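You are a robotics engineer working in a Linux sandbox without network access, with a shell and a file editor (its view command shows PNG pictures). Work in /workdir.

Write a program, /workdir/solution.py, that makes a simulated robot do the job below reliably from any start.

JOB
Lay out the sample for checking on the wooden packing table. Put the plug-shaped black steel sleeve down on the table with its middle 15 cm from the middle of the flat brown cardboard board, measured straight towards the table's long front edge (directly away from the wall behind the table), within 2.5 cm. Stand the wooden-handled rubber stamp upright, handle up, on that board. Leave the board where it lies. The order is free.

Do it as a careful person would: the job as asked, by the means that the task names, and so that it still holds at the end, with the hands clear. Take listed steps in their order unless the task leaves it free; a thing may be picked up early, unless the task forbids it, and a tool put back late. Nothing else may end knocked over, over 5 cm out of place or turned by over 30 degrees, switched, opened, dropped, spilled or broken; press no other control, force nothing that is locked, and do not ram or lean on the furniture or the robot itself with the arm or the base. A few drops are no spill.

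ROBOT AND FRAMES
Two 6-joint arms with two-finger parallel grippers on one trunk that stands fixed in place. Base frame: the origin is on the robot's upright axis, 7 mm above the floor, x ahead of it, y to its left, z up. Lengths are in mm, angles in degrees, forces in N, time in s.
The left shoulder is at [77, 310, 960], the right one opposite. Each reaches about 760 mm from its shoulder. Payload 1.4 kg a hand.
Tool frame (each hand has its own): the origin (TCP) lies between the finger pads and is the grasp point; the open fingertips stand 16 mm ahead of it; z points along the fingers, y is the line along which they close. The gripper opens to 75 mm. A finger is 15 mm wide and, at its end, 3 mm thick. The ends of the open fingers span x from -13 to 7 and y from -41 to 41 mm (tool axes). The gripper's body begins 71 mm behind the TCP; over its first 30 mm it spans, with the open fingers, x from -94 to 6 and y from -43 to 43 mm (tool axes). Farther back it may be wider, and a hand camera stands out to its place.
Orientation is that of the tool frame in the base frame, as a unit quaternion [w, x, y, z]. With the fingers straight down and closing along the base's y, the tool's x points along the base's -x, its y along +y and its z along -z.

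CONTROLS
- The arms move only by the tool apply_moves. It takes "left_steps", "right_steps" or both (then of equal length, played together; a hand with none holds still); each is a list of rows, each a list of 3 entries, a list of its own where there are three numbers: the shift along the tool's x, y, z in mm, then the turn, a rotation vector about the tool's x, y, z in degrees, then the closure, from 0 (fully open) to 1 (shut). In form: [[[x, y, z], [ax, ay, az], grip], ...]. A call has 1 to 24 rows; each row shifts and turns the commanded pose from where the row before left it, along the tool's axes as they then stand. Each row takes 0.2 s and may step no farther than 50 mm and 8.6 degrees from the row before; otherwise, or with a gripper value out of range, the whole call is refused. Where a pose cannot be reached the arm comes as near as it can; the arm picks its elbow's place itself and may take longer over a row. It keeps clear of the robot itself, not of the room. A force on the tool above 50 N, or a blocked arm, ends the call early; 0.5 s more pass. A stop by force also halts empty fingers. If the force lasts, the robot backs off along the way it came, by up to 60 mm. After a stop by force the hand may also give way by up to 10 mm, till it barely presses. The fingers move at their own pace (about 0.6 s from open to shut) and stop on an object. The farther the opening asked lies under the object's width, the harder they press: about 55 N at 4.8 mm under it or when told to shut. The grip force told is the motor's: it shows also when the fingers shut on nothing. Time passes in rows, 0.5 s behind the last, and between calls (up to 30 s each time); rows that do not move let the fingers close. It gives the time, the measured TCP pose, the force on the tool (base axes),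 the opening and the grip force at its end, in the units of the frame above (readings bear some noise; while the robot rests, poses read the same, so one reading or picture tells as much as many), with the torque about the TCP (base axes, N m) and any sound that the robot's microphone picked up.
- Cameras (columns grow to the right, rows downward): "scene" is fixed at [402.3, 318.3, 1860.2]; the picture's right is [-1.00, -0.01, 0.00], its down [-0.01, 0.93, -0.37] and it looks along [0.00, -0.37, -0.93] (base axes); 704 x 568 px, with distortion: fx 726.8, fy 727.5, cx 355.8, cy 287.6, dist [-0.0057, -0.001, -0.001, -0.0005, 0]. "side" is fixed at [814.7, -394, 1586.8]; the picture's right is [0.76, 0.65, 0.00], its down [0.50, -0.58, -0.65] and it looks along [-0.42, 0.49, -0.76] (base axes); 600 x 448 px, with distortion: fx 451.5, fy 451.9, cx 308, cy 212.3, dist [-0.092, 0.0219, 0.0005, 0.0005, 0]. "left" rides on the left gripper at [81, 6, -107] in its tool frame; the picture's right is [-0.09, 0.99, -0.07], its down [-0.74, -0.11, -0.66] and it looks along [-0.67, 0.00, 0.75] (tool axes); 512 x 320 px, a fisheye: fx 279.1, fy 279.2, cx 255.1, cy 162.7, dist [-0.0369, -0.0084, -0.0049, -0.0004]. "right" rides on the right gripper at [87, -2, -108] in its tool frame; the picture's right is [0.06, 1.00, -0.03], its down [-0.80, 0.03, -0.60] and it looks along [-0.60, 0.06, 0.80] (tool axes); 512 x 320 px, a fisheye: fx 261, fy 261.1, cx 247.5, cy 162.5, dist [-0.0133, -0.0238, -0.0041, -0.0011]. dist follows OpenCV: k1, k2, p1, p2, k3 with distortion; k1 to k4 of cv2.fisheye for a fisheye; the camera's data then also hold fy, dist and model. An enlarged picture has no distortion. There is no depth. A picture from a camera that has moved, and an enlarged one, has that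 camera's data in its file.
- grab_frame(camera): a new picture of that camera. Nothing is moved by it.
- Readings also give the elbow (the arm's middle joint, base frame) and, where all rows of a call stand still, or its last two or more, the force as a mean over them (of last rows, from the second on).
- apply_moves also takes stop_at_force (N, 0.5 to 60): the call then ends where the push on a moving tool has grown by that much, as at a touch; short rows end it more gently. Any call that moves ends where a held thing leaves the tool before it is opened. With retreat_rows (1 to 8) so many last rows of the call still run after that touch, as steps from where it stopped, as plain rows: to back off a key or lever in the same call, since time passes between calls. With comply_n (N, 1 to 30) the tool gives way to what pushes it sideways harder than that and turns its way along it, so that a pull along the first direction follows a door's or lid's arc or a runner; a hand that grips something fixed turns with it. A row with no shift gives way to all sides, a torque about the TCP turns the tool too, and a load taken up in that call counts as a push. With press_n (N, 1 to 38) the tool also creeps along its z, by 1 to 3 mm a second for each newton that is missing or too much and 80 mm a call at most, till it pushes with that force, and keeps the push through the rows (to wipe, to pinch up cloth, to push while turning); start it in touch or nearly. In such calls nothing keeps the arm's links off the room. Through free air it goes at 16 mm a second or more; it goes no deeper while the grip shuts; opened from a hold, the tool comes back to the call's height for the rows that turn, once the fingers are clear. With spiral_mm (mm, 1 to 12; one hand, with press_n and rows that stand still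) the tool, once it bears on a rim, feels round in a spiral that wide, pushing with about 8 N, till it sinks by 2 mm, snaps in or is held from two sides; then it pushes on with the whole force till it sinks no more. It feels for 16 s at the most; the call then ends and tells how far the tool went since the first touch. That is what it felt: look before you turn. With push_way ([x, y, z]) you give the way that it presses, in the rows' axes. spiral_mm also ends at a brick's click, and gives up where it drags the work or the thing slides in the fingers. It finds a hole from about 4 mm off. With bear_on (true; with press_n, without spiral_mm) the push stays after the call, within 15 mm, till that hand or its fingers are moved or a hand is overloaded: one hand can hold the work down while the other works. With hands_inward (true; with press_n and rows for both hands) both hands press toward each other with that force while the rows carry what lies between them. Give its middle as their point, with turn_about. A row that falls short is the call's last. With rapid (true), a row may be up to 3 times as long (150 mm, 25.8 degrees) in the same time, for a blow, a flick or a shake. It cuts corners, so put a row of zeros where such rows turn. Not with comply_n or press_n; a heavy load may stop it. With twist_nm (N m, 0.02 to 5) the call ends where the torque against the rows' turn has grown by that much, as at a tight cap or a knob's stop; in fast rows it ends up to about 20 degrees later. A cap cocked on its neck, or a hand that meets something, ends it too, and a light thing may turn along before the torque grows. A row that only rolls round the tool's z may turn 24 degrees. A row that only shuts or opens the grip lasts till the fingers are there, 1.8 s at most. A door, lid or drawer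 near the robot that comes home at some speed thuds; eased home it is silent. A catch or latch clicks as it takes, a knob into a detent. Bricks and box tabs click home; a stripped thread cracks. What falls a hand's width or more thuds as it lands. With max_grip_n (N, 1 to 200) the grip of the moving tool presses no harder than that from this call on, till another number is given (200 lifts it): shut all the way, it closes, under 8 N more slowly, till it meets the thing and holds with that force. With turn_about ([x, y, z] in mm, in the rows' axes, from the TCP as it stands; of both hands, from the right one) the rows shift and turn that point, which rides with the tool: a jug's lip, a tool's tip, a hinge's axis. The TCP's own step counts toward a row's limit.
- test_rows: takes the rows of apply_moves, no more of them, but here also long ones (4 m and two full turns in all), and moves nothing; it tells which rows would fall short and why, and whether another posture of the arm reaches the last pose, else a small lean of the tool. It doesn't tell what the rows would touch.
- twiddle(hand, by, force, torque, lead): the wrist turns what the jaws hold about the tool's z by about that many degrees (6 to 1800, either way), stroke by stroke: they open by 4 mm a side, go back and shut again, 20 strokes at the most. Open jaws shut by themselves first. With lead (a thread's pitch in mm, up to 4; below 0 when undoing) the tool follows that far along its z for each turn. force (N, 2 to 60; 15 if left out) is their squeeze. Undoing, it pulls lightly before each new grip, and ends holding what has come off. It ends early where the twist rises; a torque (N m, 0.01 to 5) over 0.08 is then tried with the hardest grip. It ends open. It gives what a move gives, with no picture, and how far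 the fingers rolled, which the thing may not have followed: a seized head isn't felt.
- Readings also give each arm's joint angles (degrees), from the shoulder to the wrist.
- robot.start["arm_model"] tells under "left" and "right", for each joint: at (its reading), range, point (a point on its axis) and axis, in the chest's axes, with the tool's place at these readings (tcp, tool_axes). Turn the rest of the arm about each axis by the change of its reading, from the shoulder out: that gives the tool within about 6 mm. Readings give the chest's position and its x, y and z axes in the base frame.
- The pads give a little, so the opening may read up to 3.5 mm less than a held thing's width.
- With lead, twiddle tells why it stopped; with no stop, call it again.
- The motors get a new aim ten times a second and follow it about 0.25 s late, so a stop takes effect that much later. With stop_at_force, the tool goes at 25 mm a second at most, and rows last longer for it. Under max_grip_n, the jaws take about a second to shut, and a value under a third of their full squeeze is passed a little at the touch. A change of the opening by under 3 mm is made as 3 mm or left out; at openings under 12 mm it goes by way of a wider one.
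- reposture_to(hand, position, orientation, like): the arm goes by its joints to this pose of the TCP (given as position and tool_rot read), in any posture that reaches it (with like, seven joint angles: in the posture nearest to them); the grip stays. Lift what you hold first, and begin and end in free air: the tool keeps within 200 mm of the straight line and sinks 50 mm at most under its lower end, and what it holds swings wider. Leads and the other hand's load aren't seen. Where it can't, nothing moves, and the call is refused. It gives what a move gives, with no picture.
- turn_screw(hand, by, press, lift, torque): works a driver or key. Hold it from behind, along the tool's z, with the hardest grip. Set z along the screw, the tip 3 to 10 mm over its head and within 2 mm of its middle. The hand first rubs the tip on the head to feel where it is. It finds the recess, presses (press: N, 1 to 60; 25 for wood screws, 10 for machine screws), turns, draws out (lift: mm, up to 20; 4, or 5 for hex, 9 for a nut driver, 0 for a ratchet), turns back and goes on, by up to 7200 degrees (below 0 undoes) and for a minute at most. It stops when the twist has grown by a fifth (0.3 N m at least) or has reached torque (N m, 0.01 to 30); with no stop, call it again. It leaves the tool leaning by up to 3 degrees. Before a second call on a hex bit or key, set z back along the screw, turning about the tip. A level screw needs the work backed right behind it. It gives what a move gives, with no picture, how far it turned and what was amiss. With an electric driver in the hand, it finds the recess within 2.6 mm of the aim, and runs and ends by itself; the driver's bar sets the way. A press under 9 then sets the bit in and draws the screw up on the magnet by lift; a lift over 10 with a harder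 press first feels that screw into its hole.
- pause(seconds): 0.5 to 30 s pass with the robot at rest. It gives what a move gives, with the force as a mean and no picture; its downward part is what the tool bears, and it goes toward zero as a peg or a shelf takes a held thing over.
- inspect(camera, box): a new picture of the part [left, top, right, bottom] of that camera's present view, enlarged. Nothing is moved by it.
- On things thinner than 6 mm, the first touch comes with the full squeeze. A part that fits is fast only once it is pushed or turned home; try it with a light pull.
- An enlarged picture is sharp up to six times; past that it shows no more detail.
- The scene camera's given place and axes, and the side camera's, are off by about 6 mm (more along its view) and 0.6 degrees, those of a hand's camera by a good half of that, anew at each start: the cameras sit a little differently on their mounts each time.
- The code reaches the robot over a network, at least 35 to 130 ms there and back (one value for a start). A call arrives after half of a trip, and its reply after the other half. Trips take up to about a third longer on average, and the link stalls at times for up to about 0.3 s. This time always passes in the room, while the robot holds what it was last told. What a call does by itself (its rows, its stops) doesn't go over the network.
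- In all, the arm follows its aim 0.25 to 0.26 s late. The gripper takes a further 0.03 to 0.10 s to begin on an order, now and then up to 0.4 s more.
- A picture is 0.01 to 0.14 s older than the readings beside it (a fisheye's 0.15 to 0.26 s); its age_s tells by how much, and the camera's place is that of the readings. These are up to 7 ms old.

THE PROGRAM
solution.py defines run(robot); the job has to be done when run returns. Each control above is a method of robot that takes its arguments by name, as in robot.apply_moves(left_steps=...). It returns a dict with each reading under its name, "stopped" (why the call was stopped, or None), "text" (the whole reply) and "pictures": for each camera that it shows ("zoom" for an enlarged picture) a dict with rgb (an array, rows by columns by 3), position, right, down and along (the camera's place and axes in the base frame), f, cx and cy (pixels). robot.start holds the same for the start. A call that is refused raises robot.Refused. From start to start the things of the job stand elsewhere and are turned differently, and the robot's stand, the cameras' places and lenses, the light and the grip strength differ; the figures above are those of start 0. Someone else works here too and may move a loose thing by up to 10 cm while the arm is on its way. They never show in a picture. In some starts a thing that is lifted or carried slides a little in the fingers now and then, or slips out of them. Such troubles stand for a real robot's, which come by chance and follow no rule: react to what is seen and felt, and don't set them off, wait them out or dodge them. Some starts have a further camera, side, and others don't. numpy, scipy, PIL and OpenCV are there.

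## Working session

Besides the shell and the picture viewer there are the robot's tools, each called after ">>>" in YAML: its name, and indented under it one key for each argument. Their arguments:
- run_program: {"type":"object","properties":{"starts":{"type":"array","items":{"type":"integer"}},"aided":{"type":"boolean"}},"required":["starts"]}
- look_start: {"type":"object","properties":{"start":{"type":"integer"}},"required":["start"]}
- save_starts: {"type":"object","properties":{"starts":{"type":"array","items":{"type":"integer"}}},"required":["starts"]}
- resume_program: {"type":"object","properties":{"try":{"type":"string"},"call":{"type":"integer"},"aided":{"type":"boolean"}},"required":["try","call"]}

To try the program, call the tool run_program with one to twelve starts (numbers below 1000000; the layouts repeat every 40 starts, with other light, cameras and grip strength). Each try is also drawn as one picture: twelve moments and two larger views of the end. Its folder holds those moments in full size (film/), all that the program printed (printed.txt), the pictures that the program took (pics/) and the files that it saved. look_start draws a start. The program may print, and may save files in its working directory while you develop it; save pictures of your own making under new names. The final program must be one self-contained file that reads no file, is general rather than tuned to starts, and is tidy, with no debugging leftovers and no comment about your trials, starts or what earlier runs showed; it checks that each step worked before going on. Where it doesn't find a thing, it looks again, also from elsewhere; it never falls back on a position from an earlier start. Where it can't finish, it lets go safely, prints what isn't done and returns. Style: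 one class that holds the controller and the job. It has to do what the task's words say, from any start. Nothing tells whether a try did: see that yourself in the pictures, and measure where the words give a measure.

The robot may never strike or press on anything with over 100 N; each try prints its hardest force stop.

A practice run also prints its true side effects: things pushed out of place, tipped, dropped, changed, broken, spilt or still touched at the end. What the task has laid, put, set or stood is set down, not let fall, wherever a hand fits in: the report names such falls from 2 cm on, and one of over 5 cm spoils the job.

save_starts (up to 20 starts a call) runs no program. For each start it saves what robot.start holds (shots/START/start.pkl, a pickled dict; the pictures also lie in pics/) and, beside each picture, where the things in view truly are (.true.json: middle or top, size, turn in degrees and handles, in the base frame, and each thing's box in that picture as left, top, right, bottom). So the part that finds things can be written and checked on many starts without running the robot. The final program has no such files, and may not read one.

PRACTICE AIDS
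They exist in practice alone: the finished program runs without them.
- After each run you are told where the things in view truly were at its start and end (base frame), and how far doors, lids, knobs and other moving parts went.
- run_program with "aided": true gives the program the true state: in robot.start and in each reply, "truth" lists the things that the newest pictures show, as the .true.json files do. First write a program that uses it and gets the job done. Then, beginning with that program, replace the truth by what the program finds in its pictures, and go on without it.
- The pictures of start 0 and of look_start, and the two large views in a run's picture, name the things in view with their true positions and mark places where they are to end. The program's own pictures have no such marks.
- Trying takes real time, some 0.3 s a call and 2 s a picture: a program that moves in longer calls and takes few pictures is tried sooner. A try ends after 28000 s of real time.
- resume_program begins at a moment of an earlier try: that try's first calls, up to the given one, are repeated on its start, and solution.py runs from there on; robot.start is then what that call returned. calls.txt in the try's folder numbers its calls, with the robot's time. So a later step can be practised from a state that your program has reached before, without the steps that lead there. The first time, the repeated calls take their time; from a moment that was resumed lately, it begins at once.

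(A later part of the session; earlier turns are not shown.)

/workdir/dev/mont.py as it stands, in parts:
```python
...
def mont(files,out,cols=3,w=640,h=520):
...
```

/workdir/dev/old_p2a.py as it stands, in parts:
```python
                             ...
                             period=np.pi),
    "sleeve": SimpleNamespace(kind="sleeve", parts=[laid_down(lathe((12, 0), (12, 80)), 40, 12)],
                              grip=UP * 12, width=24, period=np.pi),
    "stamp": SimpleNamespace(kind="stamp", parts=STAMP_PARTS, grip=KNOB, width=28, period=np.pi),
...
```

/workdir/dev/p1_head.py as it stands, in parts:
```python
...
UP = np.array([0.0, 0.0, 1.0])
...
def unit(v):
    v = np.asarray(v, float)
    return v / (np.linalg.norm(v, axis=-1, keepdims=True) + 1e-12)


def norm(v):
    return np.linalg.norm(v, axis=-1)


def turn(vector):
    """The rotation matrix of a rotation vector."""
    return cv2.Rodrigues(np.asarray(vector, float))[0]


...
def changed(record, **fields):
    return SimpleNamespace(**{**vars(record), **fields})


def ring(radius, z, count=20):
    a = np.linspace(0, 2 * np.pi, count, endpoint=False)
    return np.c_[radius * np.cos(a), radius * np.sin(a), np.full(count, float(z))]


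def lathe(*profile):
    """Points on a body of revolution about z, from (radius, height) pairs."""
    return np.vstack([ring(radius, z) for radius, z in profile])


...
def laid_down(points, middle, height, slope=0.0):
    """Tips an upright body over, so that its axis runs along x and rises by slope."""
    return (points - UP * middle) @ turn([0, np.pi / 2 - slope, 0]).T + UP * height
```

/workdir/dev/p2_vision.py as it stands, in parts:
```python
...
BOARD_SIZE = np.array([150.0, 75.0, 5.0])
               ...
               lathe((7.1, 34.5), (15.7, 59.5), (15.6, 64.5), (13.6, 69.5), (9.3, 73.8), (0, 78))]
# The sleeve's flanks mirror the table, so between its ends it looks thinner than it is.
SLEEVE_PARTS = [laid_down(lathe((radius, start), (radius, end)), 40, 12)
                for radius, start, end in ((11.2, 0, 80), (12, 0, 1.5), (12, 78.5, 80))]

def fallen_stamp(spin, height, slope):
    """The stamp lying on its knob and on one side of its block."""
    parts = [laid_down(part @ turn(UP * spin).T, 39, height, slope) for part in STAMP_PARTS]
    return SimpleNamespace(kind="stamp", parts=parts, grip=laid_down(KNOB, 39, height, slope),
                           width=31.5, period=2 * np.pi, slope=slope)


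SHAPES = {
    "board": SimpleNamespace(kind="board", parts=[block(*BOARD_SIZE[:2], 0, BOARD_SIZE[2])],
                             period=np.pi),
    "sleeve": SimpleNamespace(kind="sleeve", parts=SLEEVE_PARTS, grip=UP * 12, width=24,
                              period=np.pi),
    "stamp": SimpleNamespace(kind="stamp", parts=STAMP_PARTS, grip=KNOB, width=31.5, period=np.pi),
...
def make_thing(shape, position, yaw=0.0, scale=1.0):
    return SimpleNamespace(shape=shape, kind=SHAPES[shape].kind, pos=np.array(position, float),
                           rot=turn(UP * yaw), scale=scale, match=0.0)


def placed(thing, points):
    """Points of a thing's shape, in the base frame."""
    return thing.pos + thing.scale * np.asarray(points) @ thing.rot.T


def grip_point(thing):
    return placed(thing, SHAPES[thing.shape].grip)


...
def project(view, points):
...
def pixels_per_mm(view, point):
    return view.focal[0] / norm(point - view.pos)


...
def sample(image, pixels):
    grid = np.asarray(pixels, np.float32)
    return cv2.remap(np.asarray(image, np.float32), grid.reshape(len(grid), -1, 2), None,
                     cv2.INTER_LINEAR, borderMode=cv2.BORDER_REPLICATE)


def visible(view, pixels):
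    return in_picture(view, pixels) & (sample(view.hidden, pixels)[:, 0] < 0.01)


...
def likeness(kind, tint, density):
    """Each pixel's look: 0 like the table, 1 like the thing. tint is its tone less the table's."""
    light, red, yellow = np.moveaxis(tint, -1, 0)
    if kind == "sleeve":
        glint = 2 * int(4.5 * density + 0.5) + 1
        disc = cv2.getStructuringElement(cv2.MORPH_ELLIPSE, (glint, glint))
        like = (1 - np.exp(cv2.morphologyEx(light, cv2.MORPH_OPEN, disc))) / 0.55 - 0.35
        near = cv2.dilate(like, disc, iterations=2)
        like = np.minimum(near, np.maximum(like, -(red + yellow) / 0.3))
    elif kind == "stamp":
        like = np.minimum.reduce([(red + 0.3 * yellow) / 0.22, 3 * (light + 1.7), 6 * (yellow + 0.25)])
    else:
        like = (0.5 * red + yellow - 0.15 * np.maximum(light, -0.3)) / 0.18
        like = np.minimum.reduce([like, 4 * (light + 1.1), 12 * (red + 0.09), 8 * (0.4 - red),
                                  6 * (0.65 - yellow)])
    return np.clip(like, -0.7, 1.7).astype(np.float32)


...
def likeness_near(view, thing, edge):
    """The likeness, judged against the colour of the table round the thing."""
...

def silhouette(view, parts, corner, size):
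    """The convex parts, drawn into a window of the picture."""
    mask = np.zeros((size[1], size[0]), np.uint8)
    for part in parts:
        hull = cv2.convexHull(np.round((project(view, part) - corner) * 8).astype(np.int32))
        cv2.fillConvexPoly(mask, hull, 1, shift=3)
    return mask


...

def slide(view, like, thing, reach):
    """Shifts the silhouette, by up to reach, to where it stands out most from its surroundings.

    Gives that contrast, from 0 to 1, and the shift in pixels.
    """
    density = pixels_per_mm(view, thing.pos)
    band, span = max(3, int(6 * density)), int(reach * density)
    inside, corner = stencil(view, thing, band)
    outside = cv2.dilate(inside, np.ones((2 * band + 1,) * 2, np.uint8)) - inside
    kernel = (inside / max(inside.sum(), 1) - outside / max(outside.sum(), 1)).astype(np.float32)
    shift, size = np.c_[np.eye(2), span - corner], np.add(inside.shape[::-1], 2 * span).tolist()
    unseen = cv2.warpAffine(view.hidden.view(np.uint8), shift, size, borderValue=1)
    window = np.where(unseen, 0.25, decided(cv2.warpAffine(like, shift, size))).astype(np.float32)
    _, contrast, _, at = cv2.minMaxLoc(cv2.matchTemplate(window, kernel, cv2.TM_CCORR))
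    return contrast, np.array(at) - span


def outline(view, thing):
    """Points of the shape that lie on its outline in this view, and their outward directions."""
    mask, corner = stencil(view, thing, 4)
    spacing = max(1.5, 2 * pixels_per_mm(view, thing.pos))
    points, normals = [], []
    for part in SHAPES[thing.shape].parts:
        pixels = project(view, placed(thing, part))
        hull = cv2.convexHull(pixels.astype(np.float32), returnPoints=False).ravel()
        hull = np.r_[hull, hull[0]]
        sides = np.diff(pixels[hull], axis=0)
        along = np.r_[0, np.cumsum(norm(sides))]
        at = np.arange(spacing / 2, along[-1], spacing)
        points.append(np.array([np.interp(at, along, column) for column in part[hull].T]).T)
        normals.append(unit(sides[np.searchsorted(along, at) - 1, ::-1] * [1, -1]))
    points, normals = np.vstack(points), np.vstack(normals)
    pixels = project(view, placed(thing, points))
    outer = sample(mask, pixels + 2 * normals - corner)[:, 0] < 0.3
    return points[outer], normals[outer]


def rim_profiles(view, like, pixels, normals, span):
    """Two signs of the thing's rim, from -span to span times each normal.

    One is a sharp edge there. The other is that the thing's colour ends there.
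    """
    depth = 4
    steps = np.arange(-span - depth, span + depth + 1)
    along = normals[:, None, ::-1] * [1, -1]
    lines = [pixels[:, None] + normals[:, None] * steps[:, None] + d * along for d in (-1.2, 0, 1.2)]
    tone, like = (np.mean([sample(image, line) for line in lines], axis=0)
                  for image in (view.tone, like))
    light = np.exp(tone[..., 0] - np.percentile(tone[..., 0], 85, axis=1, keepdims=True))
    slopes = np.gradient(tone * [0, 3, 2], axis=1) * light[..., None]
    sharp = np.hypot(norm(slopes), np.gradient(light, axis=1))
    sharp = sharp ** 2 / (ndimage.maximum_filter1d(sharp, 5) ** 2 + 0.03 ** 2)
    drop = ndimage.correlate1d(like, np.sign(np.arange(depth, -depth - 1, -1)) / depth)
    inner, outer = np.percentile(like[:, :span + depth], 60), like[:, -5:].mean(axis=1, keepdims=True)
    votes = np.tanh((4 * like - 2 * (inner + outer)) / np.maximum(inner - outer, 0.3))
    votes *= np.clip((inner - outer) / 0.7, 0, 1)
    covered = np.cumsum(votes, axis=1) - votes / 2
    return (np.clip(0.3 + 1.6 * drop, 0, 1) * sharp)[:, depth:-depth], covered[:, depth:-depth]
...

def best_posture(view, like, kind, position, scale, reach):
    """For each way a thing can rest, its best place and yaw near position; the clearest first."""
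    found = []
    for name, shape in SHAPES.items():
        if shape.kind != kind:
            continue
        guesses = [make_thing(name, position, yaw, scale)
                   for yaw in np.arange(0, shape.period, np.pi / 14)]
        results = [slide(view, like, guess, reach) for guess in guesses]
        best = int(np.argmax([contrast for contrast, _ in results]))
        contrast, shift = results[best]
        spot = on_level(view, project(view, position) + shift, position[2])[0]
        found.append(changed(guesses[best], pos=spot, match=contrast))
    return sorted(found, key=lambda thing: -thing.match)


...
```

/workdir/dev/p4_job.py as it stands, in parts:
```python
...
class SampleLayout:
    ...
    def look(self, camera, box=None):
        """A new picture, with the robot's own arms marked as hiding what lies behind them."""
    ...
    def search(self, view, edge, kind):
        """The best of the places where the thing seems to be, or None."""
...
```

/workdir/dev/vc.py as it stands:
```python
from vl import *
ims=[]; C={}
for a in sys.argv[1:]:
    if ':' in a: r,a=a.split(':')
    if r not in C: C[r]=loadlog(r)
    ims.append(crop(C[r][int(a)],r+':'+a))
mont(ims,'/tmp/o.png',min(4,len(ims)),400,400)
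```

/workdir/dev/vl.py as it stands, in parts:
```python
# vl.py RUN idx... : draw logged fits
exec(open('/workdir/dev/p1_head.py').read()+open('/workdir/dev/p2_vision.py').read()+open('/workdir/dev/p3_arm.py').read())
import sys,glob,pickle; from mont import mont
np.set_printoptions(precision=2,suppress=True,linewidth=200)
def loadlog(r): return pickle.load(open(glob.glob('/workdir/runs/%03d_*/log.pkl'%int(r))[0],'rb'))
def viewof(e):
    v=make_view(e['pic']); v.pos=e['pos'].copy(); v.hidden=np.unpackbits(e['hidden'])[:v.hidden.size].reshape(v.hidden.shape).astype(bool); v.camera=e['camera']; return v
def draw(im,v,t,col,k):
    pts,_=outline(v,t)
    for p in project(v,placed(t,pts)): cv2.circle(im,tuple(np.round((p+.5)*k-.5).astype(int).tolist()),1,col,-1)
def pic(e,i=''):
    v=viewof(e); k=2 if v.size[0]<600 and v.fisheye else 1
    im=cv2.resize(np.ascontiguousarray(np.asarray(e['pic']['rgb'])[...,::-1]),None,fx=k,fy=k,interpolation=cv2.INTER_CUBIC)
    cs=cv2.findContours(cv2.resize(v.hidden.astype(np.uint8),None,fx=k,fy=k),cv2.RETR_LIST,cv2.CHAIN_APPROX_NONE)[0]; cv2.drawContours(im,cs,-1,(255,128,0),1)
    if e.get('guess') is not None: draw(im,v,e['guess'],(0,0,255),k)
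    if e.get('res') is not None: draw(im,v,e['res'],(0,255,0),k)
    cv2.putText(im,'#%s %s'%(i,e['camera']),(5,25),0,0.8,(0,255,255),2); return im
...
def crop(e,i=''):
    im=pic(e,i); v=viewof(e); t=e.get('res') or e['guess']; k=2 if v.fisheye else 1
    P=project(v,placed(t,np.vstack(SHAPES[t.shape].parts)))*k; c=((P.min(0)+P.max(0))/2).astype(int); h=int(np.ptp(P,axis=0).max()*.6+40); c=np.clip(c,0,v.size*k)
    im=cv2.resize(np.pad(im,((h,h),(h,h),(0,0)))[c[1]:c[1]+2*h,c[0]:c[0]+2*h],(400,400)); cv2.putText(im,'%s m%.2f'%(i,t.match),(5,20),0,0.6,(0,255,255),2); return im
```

>>> run_program:
  starts: [0,2]
  aided: true

```text
start 0: the program ran to its end; ended at 119 s after 127 calls; force stops 0; side effects: none; picture: runs/007_start0/film.png
truly, at the start (base frame, mm): steel sleeve middle [382.0, 149.0, 856.0], turned -168.0 degrees; packing table top top [693.0, 64.0, 845.0], turned -83.0 degrees; rubber stamp middle [427.0, -167.0, 882.0], turned 67.0 degrees; cardboard offcut middle [695.0, -50.0, 847.0], turned 97.0 degrees; cardboard crumb middle [490.0, -339.0, 846.0], turned -142.0 degrees; cardboard crumb middle [570.0, -182.0, 847.0], turned 101.0 degrees; cardboard crumb middle [537.0, -323.0, 847.0], turned -96.0 degrees; cardboard crumb middle [572.0, -260.0, 846.0], turned -136.0 degrees; cardboard crumb middle [593.0, -219.0, 846.0], turned -136.0 degrees; cardboard crumb middle [597.0, -297.0, 846.0], turned 108.0 degrees; shop scale tare button middle [631.0, 287.0, 907.0], slid to -0.0 (shut 0.0, open 2.0); shop scale middle [684.0, 428.0, 1048.0], turned -44.0 degrees
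truly, at the end (base frame, mm): steel sleeve middle [559.0, -71.0, 856.0], turned -154.0 degrees; packing table top top [693.0, 64.0, 845.0], turned -83.0 degrees; rubber stamp middle [701.0, -44.0, 887.0], turned 93.0 degrees; cardboard offcut middle [695.0, -50.0, 847.0], turned 97.0 degrees; cardboard crumb middle [490.0, -339.0, 846.0], turned -142.0 degrees; cardboard crumb middle [537.0, -323.0, 847.0], turned -96.0 degrees; cardboard crumb middle [572.0, -260.0, 846.0], turned -136.0 degrees; cardboard crumb middle [570.0, -182.0, 847.0], turned 101.0 degrees; shop scale tare button middle [631.0, 287.0, 907.0], slid to -0.0 (shut 0.0, open 2.0); cardboard crumb middle [597.0, -297.0, 846.0], turned 108.0 degrees; cardboard crumb middle [593.0, -219.0, 846.0], turned -136.0 degrees
truly, parts that move: shop scale tare button slides from 0 (shut) to 2 (open) mm: -0 at the start, -0 to -0 on the way, -0 at the end
                                                                                                                                                                                                                                                                                                                                                                                                                                                                                                                                                                                                                                                                                                                                                                                                                                                                                                                                                                                                                                                                                                                                                                                                                                                                                                                                                                                                                                                                                                                    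                                                                                                                                                                                                                                                                                                                                                                                                                                                                                                                                                                                                                                                                                                                                                                                                                                                                                                                                                                                                                                                                              .

start 2: the program ran to its end; ended at 139 s after 107 calls; force stops 0; side effects: none; picture: runs/007_start2/film.png
truly, at the start (base frame, mm): steel sleeve middle [618.0, 79.0, 888.0], turned 162.0 degrees; packing table top top [665.0, -137.0, 877.0], turned -94.0 degrees; rubber stamp middle [549.0, -234.0, 915.0], turned 111.0 degrees; cardboard offcut middle [598.0, -90.0, 879.0], turned 86.0 degrees; cardboard crumb middle [388.0, -494.0, 879.0], turned -153.0 degrees; cardboard crumb middle [439.0, -488.0, 879.0], turned -106.0 degrees; cardboard crumb middle [485.0, -432.0, 879.0], turned -146.0 degrees; cardboard crumb middle [504.0, -473.0, 879.0], turned 97.0 degrees; cardboard crumb middle [497.0, -355.0, 879.0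], turned 91.0 degrees; batch card middle [462.0, -638.0, 878.0], turned -141.0 degrees; cardboard crumb middle [514.0, -396.0, 879.0], turned -147.0 degrees; shop scale tare button middle [640.0, 237.0, 940.0], slid to -0.0 (shut 0.0, open 2.0); shop scale middle [690.0, 381.0, 1082.0], turned -42.0 degrees
truly, at the end (base frame, mm): steel sleeve middle [618.0, 79.0, 888.0], turned 162.0 degrees; packing table top top [665.0, -137.0, 877.0], turned -94.0 degrees; rubber stamp middle [601.0, -85.0, 920.0], turned 100.0 degrees; cardboard offcut middle [598.0, -90.0, 879.0], turned 86.0 degrees; cardboard crumb middle [388.0, -494.0, 879.0], turned -153.0 degrees; cardboard crumb middle [497.0, -355.0, 879.0], turned 91.0 degrees; cardboard crumb middle [439.0, -488.0, 879.0], turned -106.0 degrees; cardboard crumb middle [485.0, -432.0, 879.0], turned -146.0 degrees; cardboard crumb middle [514.0, -396.0, 879.0], turned -147.0 degrees; cardboard crumb middle [504.0, -473.0, 879.0], turned 97.0 degrees; shop scale tare button middle [640.0, 237.0, 940.0], slid to -0.0 (shut 0.0, open 2.0)
truly, parts that move: shop scale tare button slides from 0 (shut) to 2 (open) mm: -0 at the start, -0 to -0 on the way, -0 at the end
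                                                                                                                                                                                                                                                                                                                                                                                                                                                                                                                                                                                                                                                                                                                                                                                                                                                                                                                                                                                                                                                                                                                                                                                                                                                                                                                                                                                                                                                                                                                                                                                                                                                                                                                                                                                                                                                                                                                                                                                                                                                                                                                                                                                                                                                                                                                                                                                                                                                                                                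                                                                                                  .
```

```bash
cd /workdir/dev; cat > lg.sh <<'EOF'
#!/bin/bash
# lg.sh RUN_START ...   e.g. 7_0
for r in "$@"; do for f in /workdir/runs/$(printf %03d ${r%_*})_start${r#*_}; do echo "== $f"; grep -v '^ examine\|^  mv\|^      ' $f/printed.txt | cut -c1-190; done; done
EOF
python3 - <<'EOF'
s=open('vl.py').read()
s=s.replace("glob.glob('/workdir/runs/%03d_*/log.pkl'%int(r))[0]","glob.glob('/workdir/runs/%03d_start%s/log.pkl'%(int(str(r).split('_')[0]),(str(r)+'_*').split('_')[1]))[0]")
open('vl.py','w').write(s)
EOF
./lg.sh 7_0; ./lg.sh 7_2 | head -40
```

```text
== /workdir/runs/007_start0
Trouble: can't see the sleeve
SURVEY c23 scene dz 4 dout -1.0 | board (-11 2) m0.57 | stamp (-10 6) m0.85 | sleeve (-9 3) m0.63 sl.err (-162 217) st.err (-84 278)
PLAN c23 stamp right pitch 56 az -4 turn 26 short 0 nudge 0 cost 78 lens None 1.6s
 sight #19 stamp jump (-5 -20 -19) m0.86 up (4 1) tool (-39 -17 142) err (-15 -14 -14) foot 0 tilt 0
 sight #20 stamp jump (15 5 -7) m0.80 up (7 1) tool (-2 2 73) err (-0 -9 -22) foot 0 tilt 0
PLAN c27 stamp right pitch 54 az -4 turn 26 short 0 nudge 0 cost 75 lens [-1.   1.1 -0.3] 0.8s
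 sight #21 stamp jump (2 0 2) m0.80 up (7 1) tool (-11 5 34) err (2 -9 -20) foot 0 tilt 0
 sight #22 stamp jump (0 1 2) m0.85 up (8 1) tool (-4 -0 14) err (3 -8 -18) foot 0 tilt 0
 sight #23 stamp jump (0 0 1) m0.88 up (7 1) tool (-2 1 1) err (3 -8 -17) foot 0 tilt 0
 held #24 stamp jump (2 -0 -0) m0.85 up (7 1) tool (-2 -0 1) err (5 -8 -17) foot 21 tilt 1
 held #25 stamp jump (-1 -1 -1) m0.85 up (-1 1) tool (3 0 -5) err (-7 -16 -8) foot 16 tilt 3
 check #26 scene board (684 -48 849) 0.57 -> None
 check #27 scene stamp (683 -47 875) 0.85 -> None
 TOUCH from 912 dz (-11 -12 -13 -13 -13 -14 -14 -14) lag 14 drift (0 1)
  resting (701 -45 888) foot 849.0 tilt 2
Trouble: can't see the sleeve
SURVEY c76 scene dz 4 dout -0.9 | board (-10 2) m0.57 | stamp (-10 0) m0.81 | sleeve (-10 3) m0.63 sl.err (-164 216) st.err (3 -6)
PLAN c76 sleeve right pitch 30 az 11 turn 15 short 0 nudge 0 cost 30 lens [-1.   1.1 -0.3] 0.1s
 sight #48 sleeve jump (-2 -23 0) m0.72 up (0 0) tool (-36 -20 124) err (-5 -27 -7) foot 0 tilt 0
 sight #49 sleeve jump (2 3 0) m0.66 up (0 0) tool (-7 -4 59) err (-3 -24 -7) foot 0 tilt 0
PLAN c81 sleeve right pitch 27 az 11 turn 15 short 0 nudge 0 cost 27 lens [-1.   1.1 -0.3] 0.0s
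 sight #50 sleeve jump (4 0 0) m0.69 up (0 0) tool (12 1 38) err (1 -24 -7) foot 0 tilt 0
 TOUCH from 888 dz (-3 -4 -8 -10 -15 -19 -23 -27 -32 -34 -34 -34 -32) lag 16 drift (1 0)
 sight #51 sleeve jump (1 4 0) m0.74 up (0 0) tool (-2 3 7) err (1 -20 -6) foot 0 tilt 0
 held #52 sleeve jump (-1 0 0) m0.83 up (0 0) tool (-1 -0 5) err (-0 -20 -2) foot 16 tilt 2
 held #53 sleeve jump (2 1 0) m0.60 up (0 0) tool (-4 1 6) err (-3 -11 -5) foot 13 tilt 5
 check #54 scene board (685 -48 849) 0.57 -> board (684 -48 849) m0.58 s0.951
 TOUCH from 869 dz (-3 -3 -6 -11 -14 -16 -16 -16 -16 -17 -17) lag 16 drift (11 6)
  resting (559 -70 857) foot 844.0 tilt 5
SURVEY c127 scene dz 4 dout -0.9 | board (-11 2) m0.59 | stamp (-10 0) m0.82 | sleeve (-10 4) m0.85 sl.err (14 -3) st.err (3 -7)
Done.
RESULT t 118 sleeve err 13 stamp (5 -7) relyaw -4.0 tilt 0
== /workdir/runs/007_start2
SURVEY c8 scene dz -6 dout 0.3 | board (12 6) m0.75 | stamp (9 4) m0.87 | sleeve (10 8) m0.90 sl.err (168 161) st.err (-148 44)
PLAN c8 stamp right pitch 44 az 33 turn -12 short 0 nudge 0 cost 50 lens None 0.4s
 sight #4 stamp jump (-17 2 3) m0.85 up (3 -1) tool (-37 9 120) err (-9 6 -4) foot 0 tilt 0
 sight #5 stamp jump (5 -4 -1) m0.77 up (1 -1) tool (-4 -3 49) err (-4 2 -5) foot 0 tilt 0
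PLAN c12 stamp right pitch 42 az 33 turn -12 short 0 nudge 0 cost 48 lens [-0.2 -0.1  1. ] 0.2s
 sight #6 stamp jump (4 2 -1) m0.82 up (2 -0) tool (-4 -3 42) err (1 4 -6) foot 0 tilt 0
 sight #7 stamp jump (1 -1 1) m0.89 up (3 0) tool (-5 -1 15) err (1 3 -5) foot 0 tilt 0
 sight #8 stamp jump (-0 -1 0) m0.92 up (3 0) tool (-0 -1 -0) err (1 2 -4) foot 0 tilt 0
 held #9 stamp jump (0 0 0) m0.97 up (4 0) tool (2 0 -1) err (1 1 -3) foot 21 tilt 1
 held #10 stamp jump (-0 0 -0) m0.96 up (2 -1) tool (2 0 -1) err (2 -2 -2) foot 28 tilt 1
 check #11 scene board (610 -84 871) 0.75 -> None
 check #12 scene stamp (609 -85 900) 0.96 -> None
 TOUCH from 963 dz (0 -8 -10 -16 -19 -24 -24 -24 -24 -24) lag 15 drift (1 0)
  resting (600 -86 920) foot 881.0 tilt 1
SURVEY c47 scene dz -6 dout 0.3 | board (12 6) m0.75 | stamp (10 6) m0.68 | sleeve (10 8) m0.91 sl.err (168 161) st.err (5 -1)
PLAN c47 sleeve left pitch 36 az -18 turn -25 short 0 nudge 0 cost 49 lens None 0.2s
 sight #18 sleeve jump (21 -27 0) m0.81 up (0 0) tool (-67 -22 140) err (31 -19 -6) foot 0 tilt 0
 sight #19 sleeve jump (22 -5 0) m0.71 up (0 0) tool (-22 2 71) err (53 -24 -6) foot 0 tilt 0
PLAN c52 sleeve left pitch 42 az -18 turn -25 short 18 nudge 0 cost 103 lens [-2.   3.6  2.6] 0.2s
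 sight #20 sleeve jump (46 -16 0) m0.61 up (0 0) tool (-30 3 78) err (99 -40 -6) foot 0 tilt 0
Trouble: the left arm can't reach
SURVEY c63 scene dz -6 dout 0.3 | board (12 6) m0.72 | stamp (10 6) m0.69 | sleeve (10 8) m0.91 sl.err (168 161) st.err (5 -1)
PLAN c63 sleeve left pitch 42 az -18 turn -25 short 18 nudge 0 cost 103 lens [-2.   3.6  2.6] 0.5s
 sight #25 sleeve jump (1 -11 0) m0.80 up (0 0) tool (-46 -12 131) err (32 -19 -6) foot 0 tilt 0
 sight #26 sleeve jump (45 -11 0) m0.68 up (0 0) tool (-57 1 97) err (77 -30 -6) foot 0 tilt 0
PLAN c68 sleeve left pitch 48 az -18 turn -25 short 18 nudge 0 cost 134 lens [-2.   3.6  2.6] 0.2s
 sight #27 sleeve jump (56 -26 0) m0.57 up (0 0) tool (-24 -3 94) err (134 -56 -6) foot 0 tilt 0
Trouble: the left arm can't reach
SURVEY c79 scene dz -6 dout 0.3 | board (12 6) m0.75 | stamp (10 6) m0.68 | sleeve (10 8) m0.90 sl.err (168 161) st.err (5 -1)
PLAN c79 sleeve left pitch 48 az -18 turn -25 short 18 nudge 0 cost 134 lens [-2.   3.6  2.6] 0.5s
 sight #32 sleeve jump (-9 -10 0) m0.78 up (0 0) tool (-40 -14 125) err (35 -21 -6) foot 0 tilt 0
 sight #33 sleeve jump (108 -27 0) m0.62 up (0 0) tool (-94 2 149) err (143 -48 -6) foot 0 tilt 0
PLAN c83 sleeve None 0.2s
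Trouble: the left arm can't reach
SURVEY c91 scene dz -6 dout 0.3 | board (12 6) m0.75 | stamp (10 6) m0.68 | sleeve (10 8) m0.91 sl.err (168 161) st.err (5 -1)
PLAN c91 sleeve None 0.5s
Trouble: no arm can take the sleeve to its place
SURVEY c95 scene dz -6 dout 0.3 | board (12 6) m0.75 | stamp (10 6) m0.69 | sleeve (10 8) m0.91 sl.err (168 161) st.err (5 -1)
PLAN c95 sleeve None 0.5s
```

```bash
cd /workdir/dev; grep examine ../runs/007_start0/printed.txt | head -9 | cut -c1-120; python3 vc.py 7_2:18 19 20 27 11 12 7_0:26 3
```

```text
 examine #1 scene board (676 -32 885) 0.58 -> board (674 -35 885) m0.57 s0.916
 examine #2 scene stamp (418 -141 885) 0.69 -> stamp (416 -144 885) m0.85 s0.926
 examine #3 scene sleeve (379 159 885) 0.66 -> None
 examine #4 scene sleeve (809 -469 885) 0.43 -> None
 examine #5 scene sleeve (925 -386 885) 0.42 -> None
 examine #6 scene sleeve (763 -461 885) 0.36 -> None
 examine #8 side sleeve (420 109 885) 0.57 -> None
 examine #9 side sleeve (915 239 885) 0.46 -> None
 examine #10 side sleeve (915 234 885) 0.46 -> None
```

View /tmp/o.png

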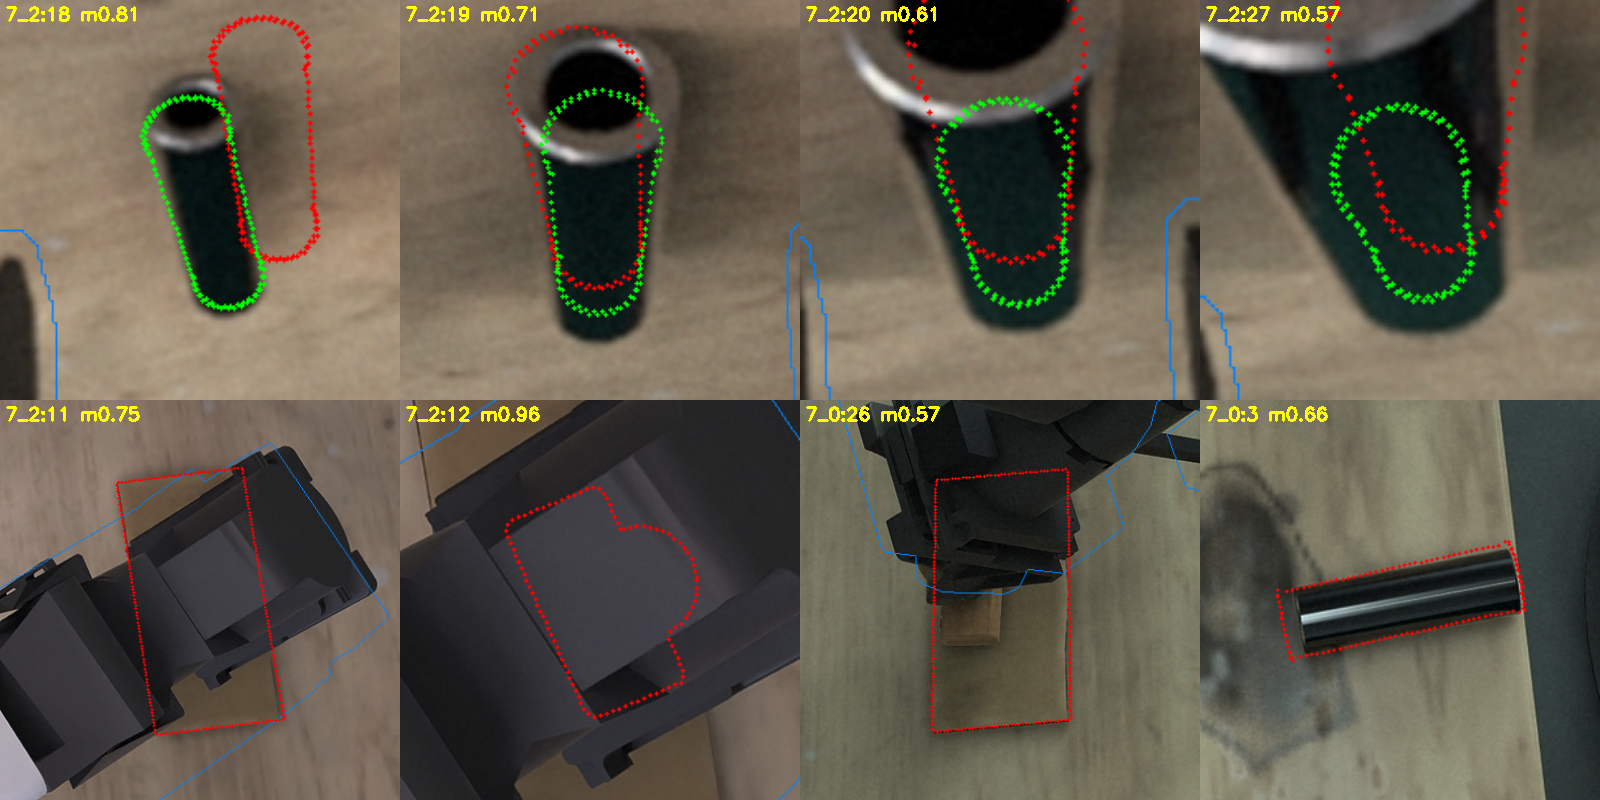

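```bash
cd /workdir/dev; python3 - <<'EOF'
s=open('p2_vision.py').read()
s=s.replace('''        near = cv2.dilate(like, disc, iterations=2)
        like = np.minimum(near, np.maximum(like, -(red + yellow) / 0.3))
''','')
a=s.index("# The sleeve's flanks"); b=s.index('def fallen_stamp')
s=s[:a]+'BORE_RADIUS = 7.0\n\n\n'+s[b:]
s=s.replace('''parts=SLEEVE_PARTS, grip=UP * 12, width=24,
                              period=np.pi),''','''parts=[laid_down(lathe((12, 0), (12, 80)), 40, 12)],
                              grip=UP * 12, width=24, period=np.pi),''')
s=s.replace('''BOARD_SIZE[2])],
                             period=np.pi),''','''BOARD_SIZE[2])],
                             grip=UP * BOARD_SIZE[2], period=np.pi),''')
a=s.index('def outline'); b=s.index('def best_posture')
new='''def outline(view, thing):
    """The shape's points on its outline in this view, their outward directions and their roles."""
    mask, corner = stencil(view, thing, 4)
    spacing = max(1.5, 2 * pixels_per_mm(view, thing.pos))
    points, normals = [], []
    for part in SHAPES[thing.shape].parts:
        hull = convex_rim(view, placed(thing, part))
        corners = part[np.r_[hull, hull[0]]]
        along = np.r_[0, np.cumsum(norm(np.diff(project(view, placed(thing, corners)), axis=0)))]
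        at = np.arange(spacing / 2, along[-1] - 0.1, spacing)
        here, onward = (np.array([np.interp(at + d, along, column) for column in corners.T]).T
                        for d in (0, 0.1))
        sides = project(view, placed(thing, onward)) - project(view, placed(thing, here))
        points.append(here)
        normals.append(unit(sides[:, ::-1] * [1, -1]))
    points, normals = np.vstack(points), np.vstack(normals)
    outer = sample(mask, project(view, placed(thing, points)) + 2 * normals - corner)[:, 0] < 0.3
    if thing.kind == "sleeve":
        return sleeve_outline(view, thing, points[outer], normals[outer])
    return points[outer], normals[outer], np.full(outer.sum(), "rim")


def sleeve_outline(view, thing, points, normals):
    """The sleeve's flanks and end face mirror the table; its bore and the end's glint are clear."""
    roles = np.where(np.abs(points[:, 0]) < 39.5, "flank", "rim")
    eye = unit((view.pos - grip_point(thing)) @ thing.rot)
    if abs(eye[0]) < 0.45:
        return points, normals, roles
    end = np.array([40 * np.sign(eye[0]), 0, 12])
    circle = ring(1, 0, 36)[:, ::-1]
    arc = circle[circle @ unit(eye * [0, 1, 1]) > 0.5]
    marks = end + np.vstack([BORE_RADIUS * circle, 12 * arc])
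    brighter = np.vstack([circle, -arc]) / 10
    pixels, across, along = (project(view, placed(thing, marks + d))
                             for d in (0, brighter, np.cross(brighter, [1, 0, 0])))
    outwards = unit((along - pixels)[:, ::-1] * [1, -1])
    outwards *= np.sign(np.sum(outwards * (across - pixels), axis=1, keepdims=True))
    keep = np.abs(points[:, 0] - end[0]) > 0.5
    return (np.vstack([points[keep], marks]), np.vstack([normals[keep], outwards]),
            np.r_[roles[keep], np.full(len(marks), "mark")])


def rim_profiles(view, like, pixels, normals, roles, span):
    """Two signs of the thing's outline, from -span to span times each normal.

    One is a sharp edge there. The other is that the thing's colour ends there.
    """
    def peaks(slope, least):
        return slope ** 2 / (ndimage.maximum_filter1d(slope, 5) ** 2 + least ** 2)

    depth = 4
    steps = np.arange(-span - depth, span + depth + 1)
    along = normals[:, None, ::-1] * [1, -1]
    lines = [pixels[:, None] + normals[:, None] * steps[:, None] + d * along for d in (-1.2, 0, 1.2)]
    tone, like = (np.mean([sample(image, line) for line in lines], axis=0)
                  for image in (view.tone, like))
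    light = np.exp(tone[..., 0] - np.percentile(tone[..., 0], 85, axis=1, keepdims=True))
    slopes = np.gradient(tone, axis=1)
    sharp = np.hypot(norm(slopes * [0, 3, 2]) * light, np.gradient(light, axis=1))
    drop = ndimage.correlate1d(like, np.sign(np.arange(depth, -depth - 1, -1)) / depth)
    edges = np.clip(0.3 + 1.6 * drop, 0, 1) * peaks(sharp, 0.03)
    inner, outer = np.percentile(like[:, :span + depth], 60), like[:, -5:].mean(axis=1, keepdims=True)
    votes = np.tanh((4 * like - 2 * (inner + outer)) / np.maximum(inner - outer, 0.3))
    votes *= np.clip((inner - outer) / 0.7, 0, 1)
    marks = roles == "mark"
    edges[marks], votes[marks] = peaks(np.maximum(slopes[..., 0], 0), 0.1)[marks], 0
    return edges[:, depth:-depth], (np.cumsum(votes, axis=1) - votes / 2)[:, depth:-depth]


def fit_outline(view, like, thing, leeway):
    """Draws the thing's outline onto its rim in the picture, by a narrowing random search.

    leeway is how far its place (3), turn (3) and scale (1) may be expected to change; an eighth
    unknown is how much thinner shiny flanks look. The result's match is about the share of the
    outline that lies on an edge.
    """
    def varied(x):
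        d = x[:7] * leeway
        return changed(thing, pos=thing.pos + d[:3], rot=turn(d[3:6]) @ thing.rot,
                       scale=thing.scale * np.exp(d[6]))

    random, x = np.random.default_rng(0), np.zeros(8)
    density = pixels_per_mm(view, thing.pos)
    stride = max(1.0, 0.75 * density)
    for reach in np.maximum([3, 2, 1.5], np.array([6, 3, 1.5]) * density / stride):
        points, normals, roles = outline(view, varied(x))
        pixels = project(view, placed(varied(x), points))
        seen = visible(view, pixels)
        if seen.sum() < max(12, 0.4 * len(seen)):
            return changed(thing, match=0.0)
        points, normals, roles, pixels = points[seen], normals[seen], roles[seen], pixels[seen]
        span = int(3 * reach) + 2
        edges, covered = rim_profiles(view, like, pixels, stride * normals, roles, span)
        moved = [project(view, placed(varied(x + d), points)) - pixels for d in np.eye(8) / 100]
        rates = np.sum(moved * normals, axis=2) * 100 / stride
        flanks = (roles == "flank") * density / stride
        step = np.zeros(8)
        spread = np.linalg.inv(np.eye(8) + 3 * rates @ rates.T / len(points) / reach ** 2)
        for blur in np.geomspace(reach / 2.5, 0.3, 12):
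            steps = step + random.normal(size=(500, 8)) @ np.linalg.cholesky(spread).T
            offsets = steps @ rates - 1.8 * (1 + np.tanh((x + steps)[:, 7:])) * flanks
            at = np.dstack(np.broadcast_arrays(span + offsets, np.arange(len(points))))
            merit = sample(ndimage.gaussian_filter1d(edges, blur) + 0.1 * covered, at).mean(axis=1)
            best = np.argsort(0.006 * norm(x + steps) ** 2 - merit)[:60]
            spread = (steps[best] - step).T @ (steps[best] - step) / len(best)
            step = steps[best].mean(axis=0)
        x = x + step
    return changed(varied(x), match=float(sample(edges, at[best[0]]).mean()))


def track(view, expected, edge, reach):
    """Fits a thing of known size, seen from near by, within reach of where it is expected."""
    like = likeness_near(view, expected, edge)
    point = grip_point(expected)
    across = np.linalg.svd([point - view.pos])[2][1:]
    rates = project(view, point + across) - project(view, point)
    shift = np.linalg.solve(rates.T, slide(view, like, expected, reach)[1]) @ across
    return fit_outline(view, like, changed(expected, pos=expected.pos + shift),
                       np.array([14, 14, 14, 0.06, 0.06, 0.1, 0]))


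'''
s=s[:a]+new+s[b:]
a=s.index('def silhouette'); b=s.index('def slide')
s=s[:a]+'''def convex_rim(view, part):
    """The numbers of the corners that bound a convex part in this view, in their order."""
    local = (part - view.pos) @ view.axes
    flat = local[:, :2] / np.maximum(local[:, 2:], 5)
    return cv2.convexHull(flat.astype(np.float32), returnPoints=False).ravel()


def polygons(view, parts):
    """The outlines of convex parts in the picture, bent as the lens bends them."""
    shares = np.arange(5)[:, None] / 5
    rims = [part[convex_rim(view, part), None] for part in parts]
    return [project(view, (rim + shares * (np.roll(rim, -1, axis=0) - rim)).reshape(-1, 3))
            for rim in rims]


def silhouette(outlines, corner, size):
    """The outlines, filled in a window of the picture."""
    mask = np.zeros((size[1], size[0]), np.uint8)
    for pixels in outlines:
        cv2.fillPoly(mask, [np.round((pixels - corner) * 8).astype(np.int32)], 1, shift=3)
    return mask


def covered_by(view, parts):
    """The pixels that the parts hide, with a margin."""
    return ndimage.binary_dilation(silhouette(polygons(view, parts), 0, view.size), iterations=4)


def stencil(view, thing, margin):
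    """The thing's silhouette in a window just round it, and that window's corner."""
    outlines = polygons(view, placed_parts(thing))
    pixels = np.vstack(outlines)
    corner = np.floor(pixels.min(axis=0)).astype(int) - margin
    size = np.ceil(pixels.max(axis=0)).astype(int) + margin + 1 - corner
    return silhouette(outlines, corner, size), corner


'''+s[b:]
s=s.replace('''def grip_point(thing):''','''def placed_parts(thing):
    return [placed(thing, part) for part in SHAPES[thing.shape].parts]


def grip_point(thing):''')
open('p2_vision.py','w').write(s)
EOF
cat > t14.py <<'EOF'
from vl import *
import vl
E=[]
for r in ('6_0','7_0','7_2'):
    L=loadlog(r); E+=[(r,i,e) for i,e in enumerate(L) if e.get('op')=='sight' and e['guess'].kind=='sleeve' and e['res']][:8]
ims=[]
for rb in (6.5,7,7.5):
  vl.BORE_RADIUS=rb
  out=[]
  for r,i,e in E:
    v=viewof(e); q=e['truth']['steel sleeve']; g=make_thing('sleeve',np.array(q['centre'])-UP*11.6,np.radians(q['yaw']),.97); d=norm(q['centre']-v.pos)
    t=track(v,g,e['edge'],55); out.append('%.0f/%.0f/%.2f'%(norm(grip_point(t)-v.pos)-d,np.degrees(t.rot[2,0]),t.match))
    if rb==7: ims.append(crop(dict(e,res=t,guess=None),i))
  print(rb,*out)
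mont(ims[:18],'/tmp/o.png',6,260,260)
ims=[]
for r,i in (('7_0',25),('7_2',10),('6_0',35),('7_0',53)):
    e=loadlog(r)[i]; v=viewof(e); q=e['truth']['cardboard offcut']; g=make_thing('board',np.array(q['centre'])-UP*2.5,np.radians(q['yaw']),q['size'][0]/150)
    v.hidden=v.hidden|covered_by(v,placed_parts(e['res'])); t=track(v,g,e['edge'],30); s=e['truth'][{'stamp':'rubber stamp','sleeve':'steel sleeve'}[e['res'].kind]]
    print(r,i,t.match,'rel seen',e['res'].pos-t.pos,'true',np.r_[s['centre'][:2],s['foot_top_z'][0]]-g.pos); ims.append(pic(dict(e,res=t,guess=g)))
mont(ims,'/tmp/o1.png',2,700,438)
EOF
sed -i 's/pts,_=outline(v,t)/pts=outline(v,t)[0]/' vl.py; python3 t14.py
```

```text
6.5 15/4/0.79 8/5/0.71 4/6/0.68 -0/6/0.70 -2/6/0.69 4/6/0.67 1/9/0.71 13/5/0.84 8/2/0.78 12/5/0.72 7/6/0.72 5/6/0.72 4/8/0.79 3/7/0.88 12/-2/0.82 -1/-2/0.83 -2/-2/0.72 10/-2/0.84 -5/-1/0.81 0/-3/0.64 7/-2/0.85 -10/-1/0.67
7 20/4/0.79 11/4/0.73 7/5/0.75 3/5/0.76 1/5/0.75 6/6/0.75 5/9/0.85 18/4/0.80 11/1/0.79 16/4/0.75 13/4/0.73 10/5/0.79 9/7/0.90 7/6/0.93 16/-3/0.80 3/-3/0.84 2/-3/0.84 13/-3/0.81 1/-2/0.83 2/-3/0.82 12/-3/0.81 -0/-2/0.70
7.5 24/3/0.79 12/4/0.67 8/5/0.69 5/5/0.67 4/5/0.69 9/5/0.71 8/8/0.80 21/4/0.76 15/1/0.77 18/4/0.70 14/4/0.70 15/5/0.70 15/6/0.84 13/6/0.82 20/-3/0.78 6/-3/0.76 5/-3/0.84 17/-3/0.78 8/-3/0.82 4/-3/0.87 14/-3/0.79 7/-2/0.74
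7_0 25 0.7148154973983765 rel seen [ 6.96  3.34 16.54] true [ 9.   5.  16.5]
7_2 10 0.7102171778678894 rel seen [ 0.67  4.65 31.13] true [ 1.   4.  28.5]
6_0 35 0.6623790860176086 rel seen [-1.96 -0.7  33.9 ] true [-3.  -2.  31.5]
7_0 53 0.0 rel seen [-147.05  -27.33   33.14] true [-148.   -26.    13.5]
```

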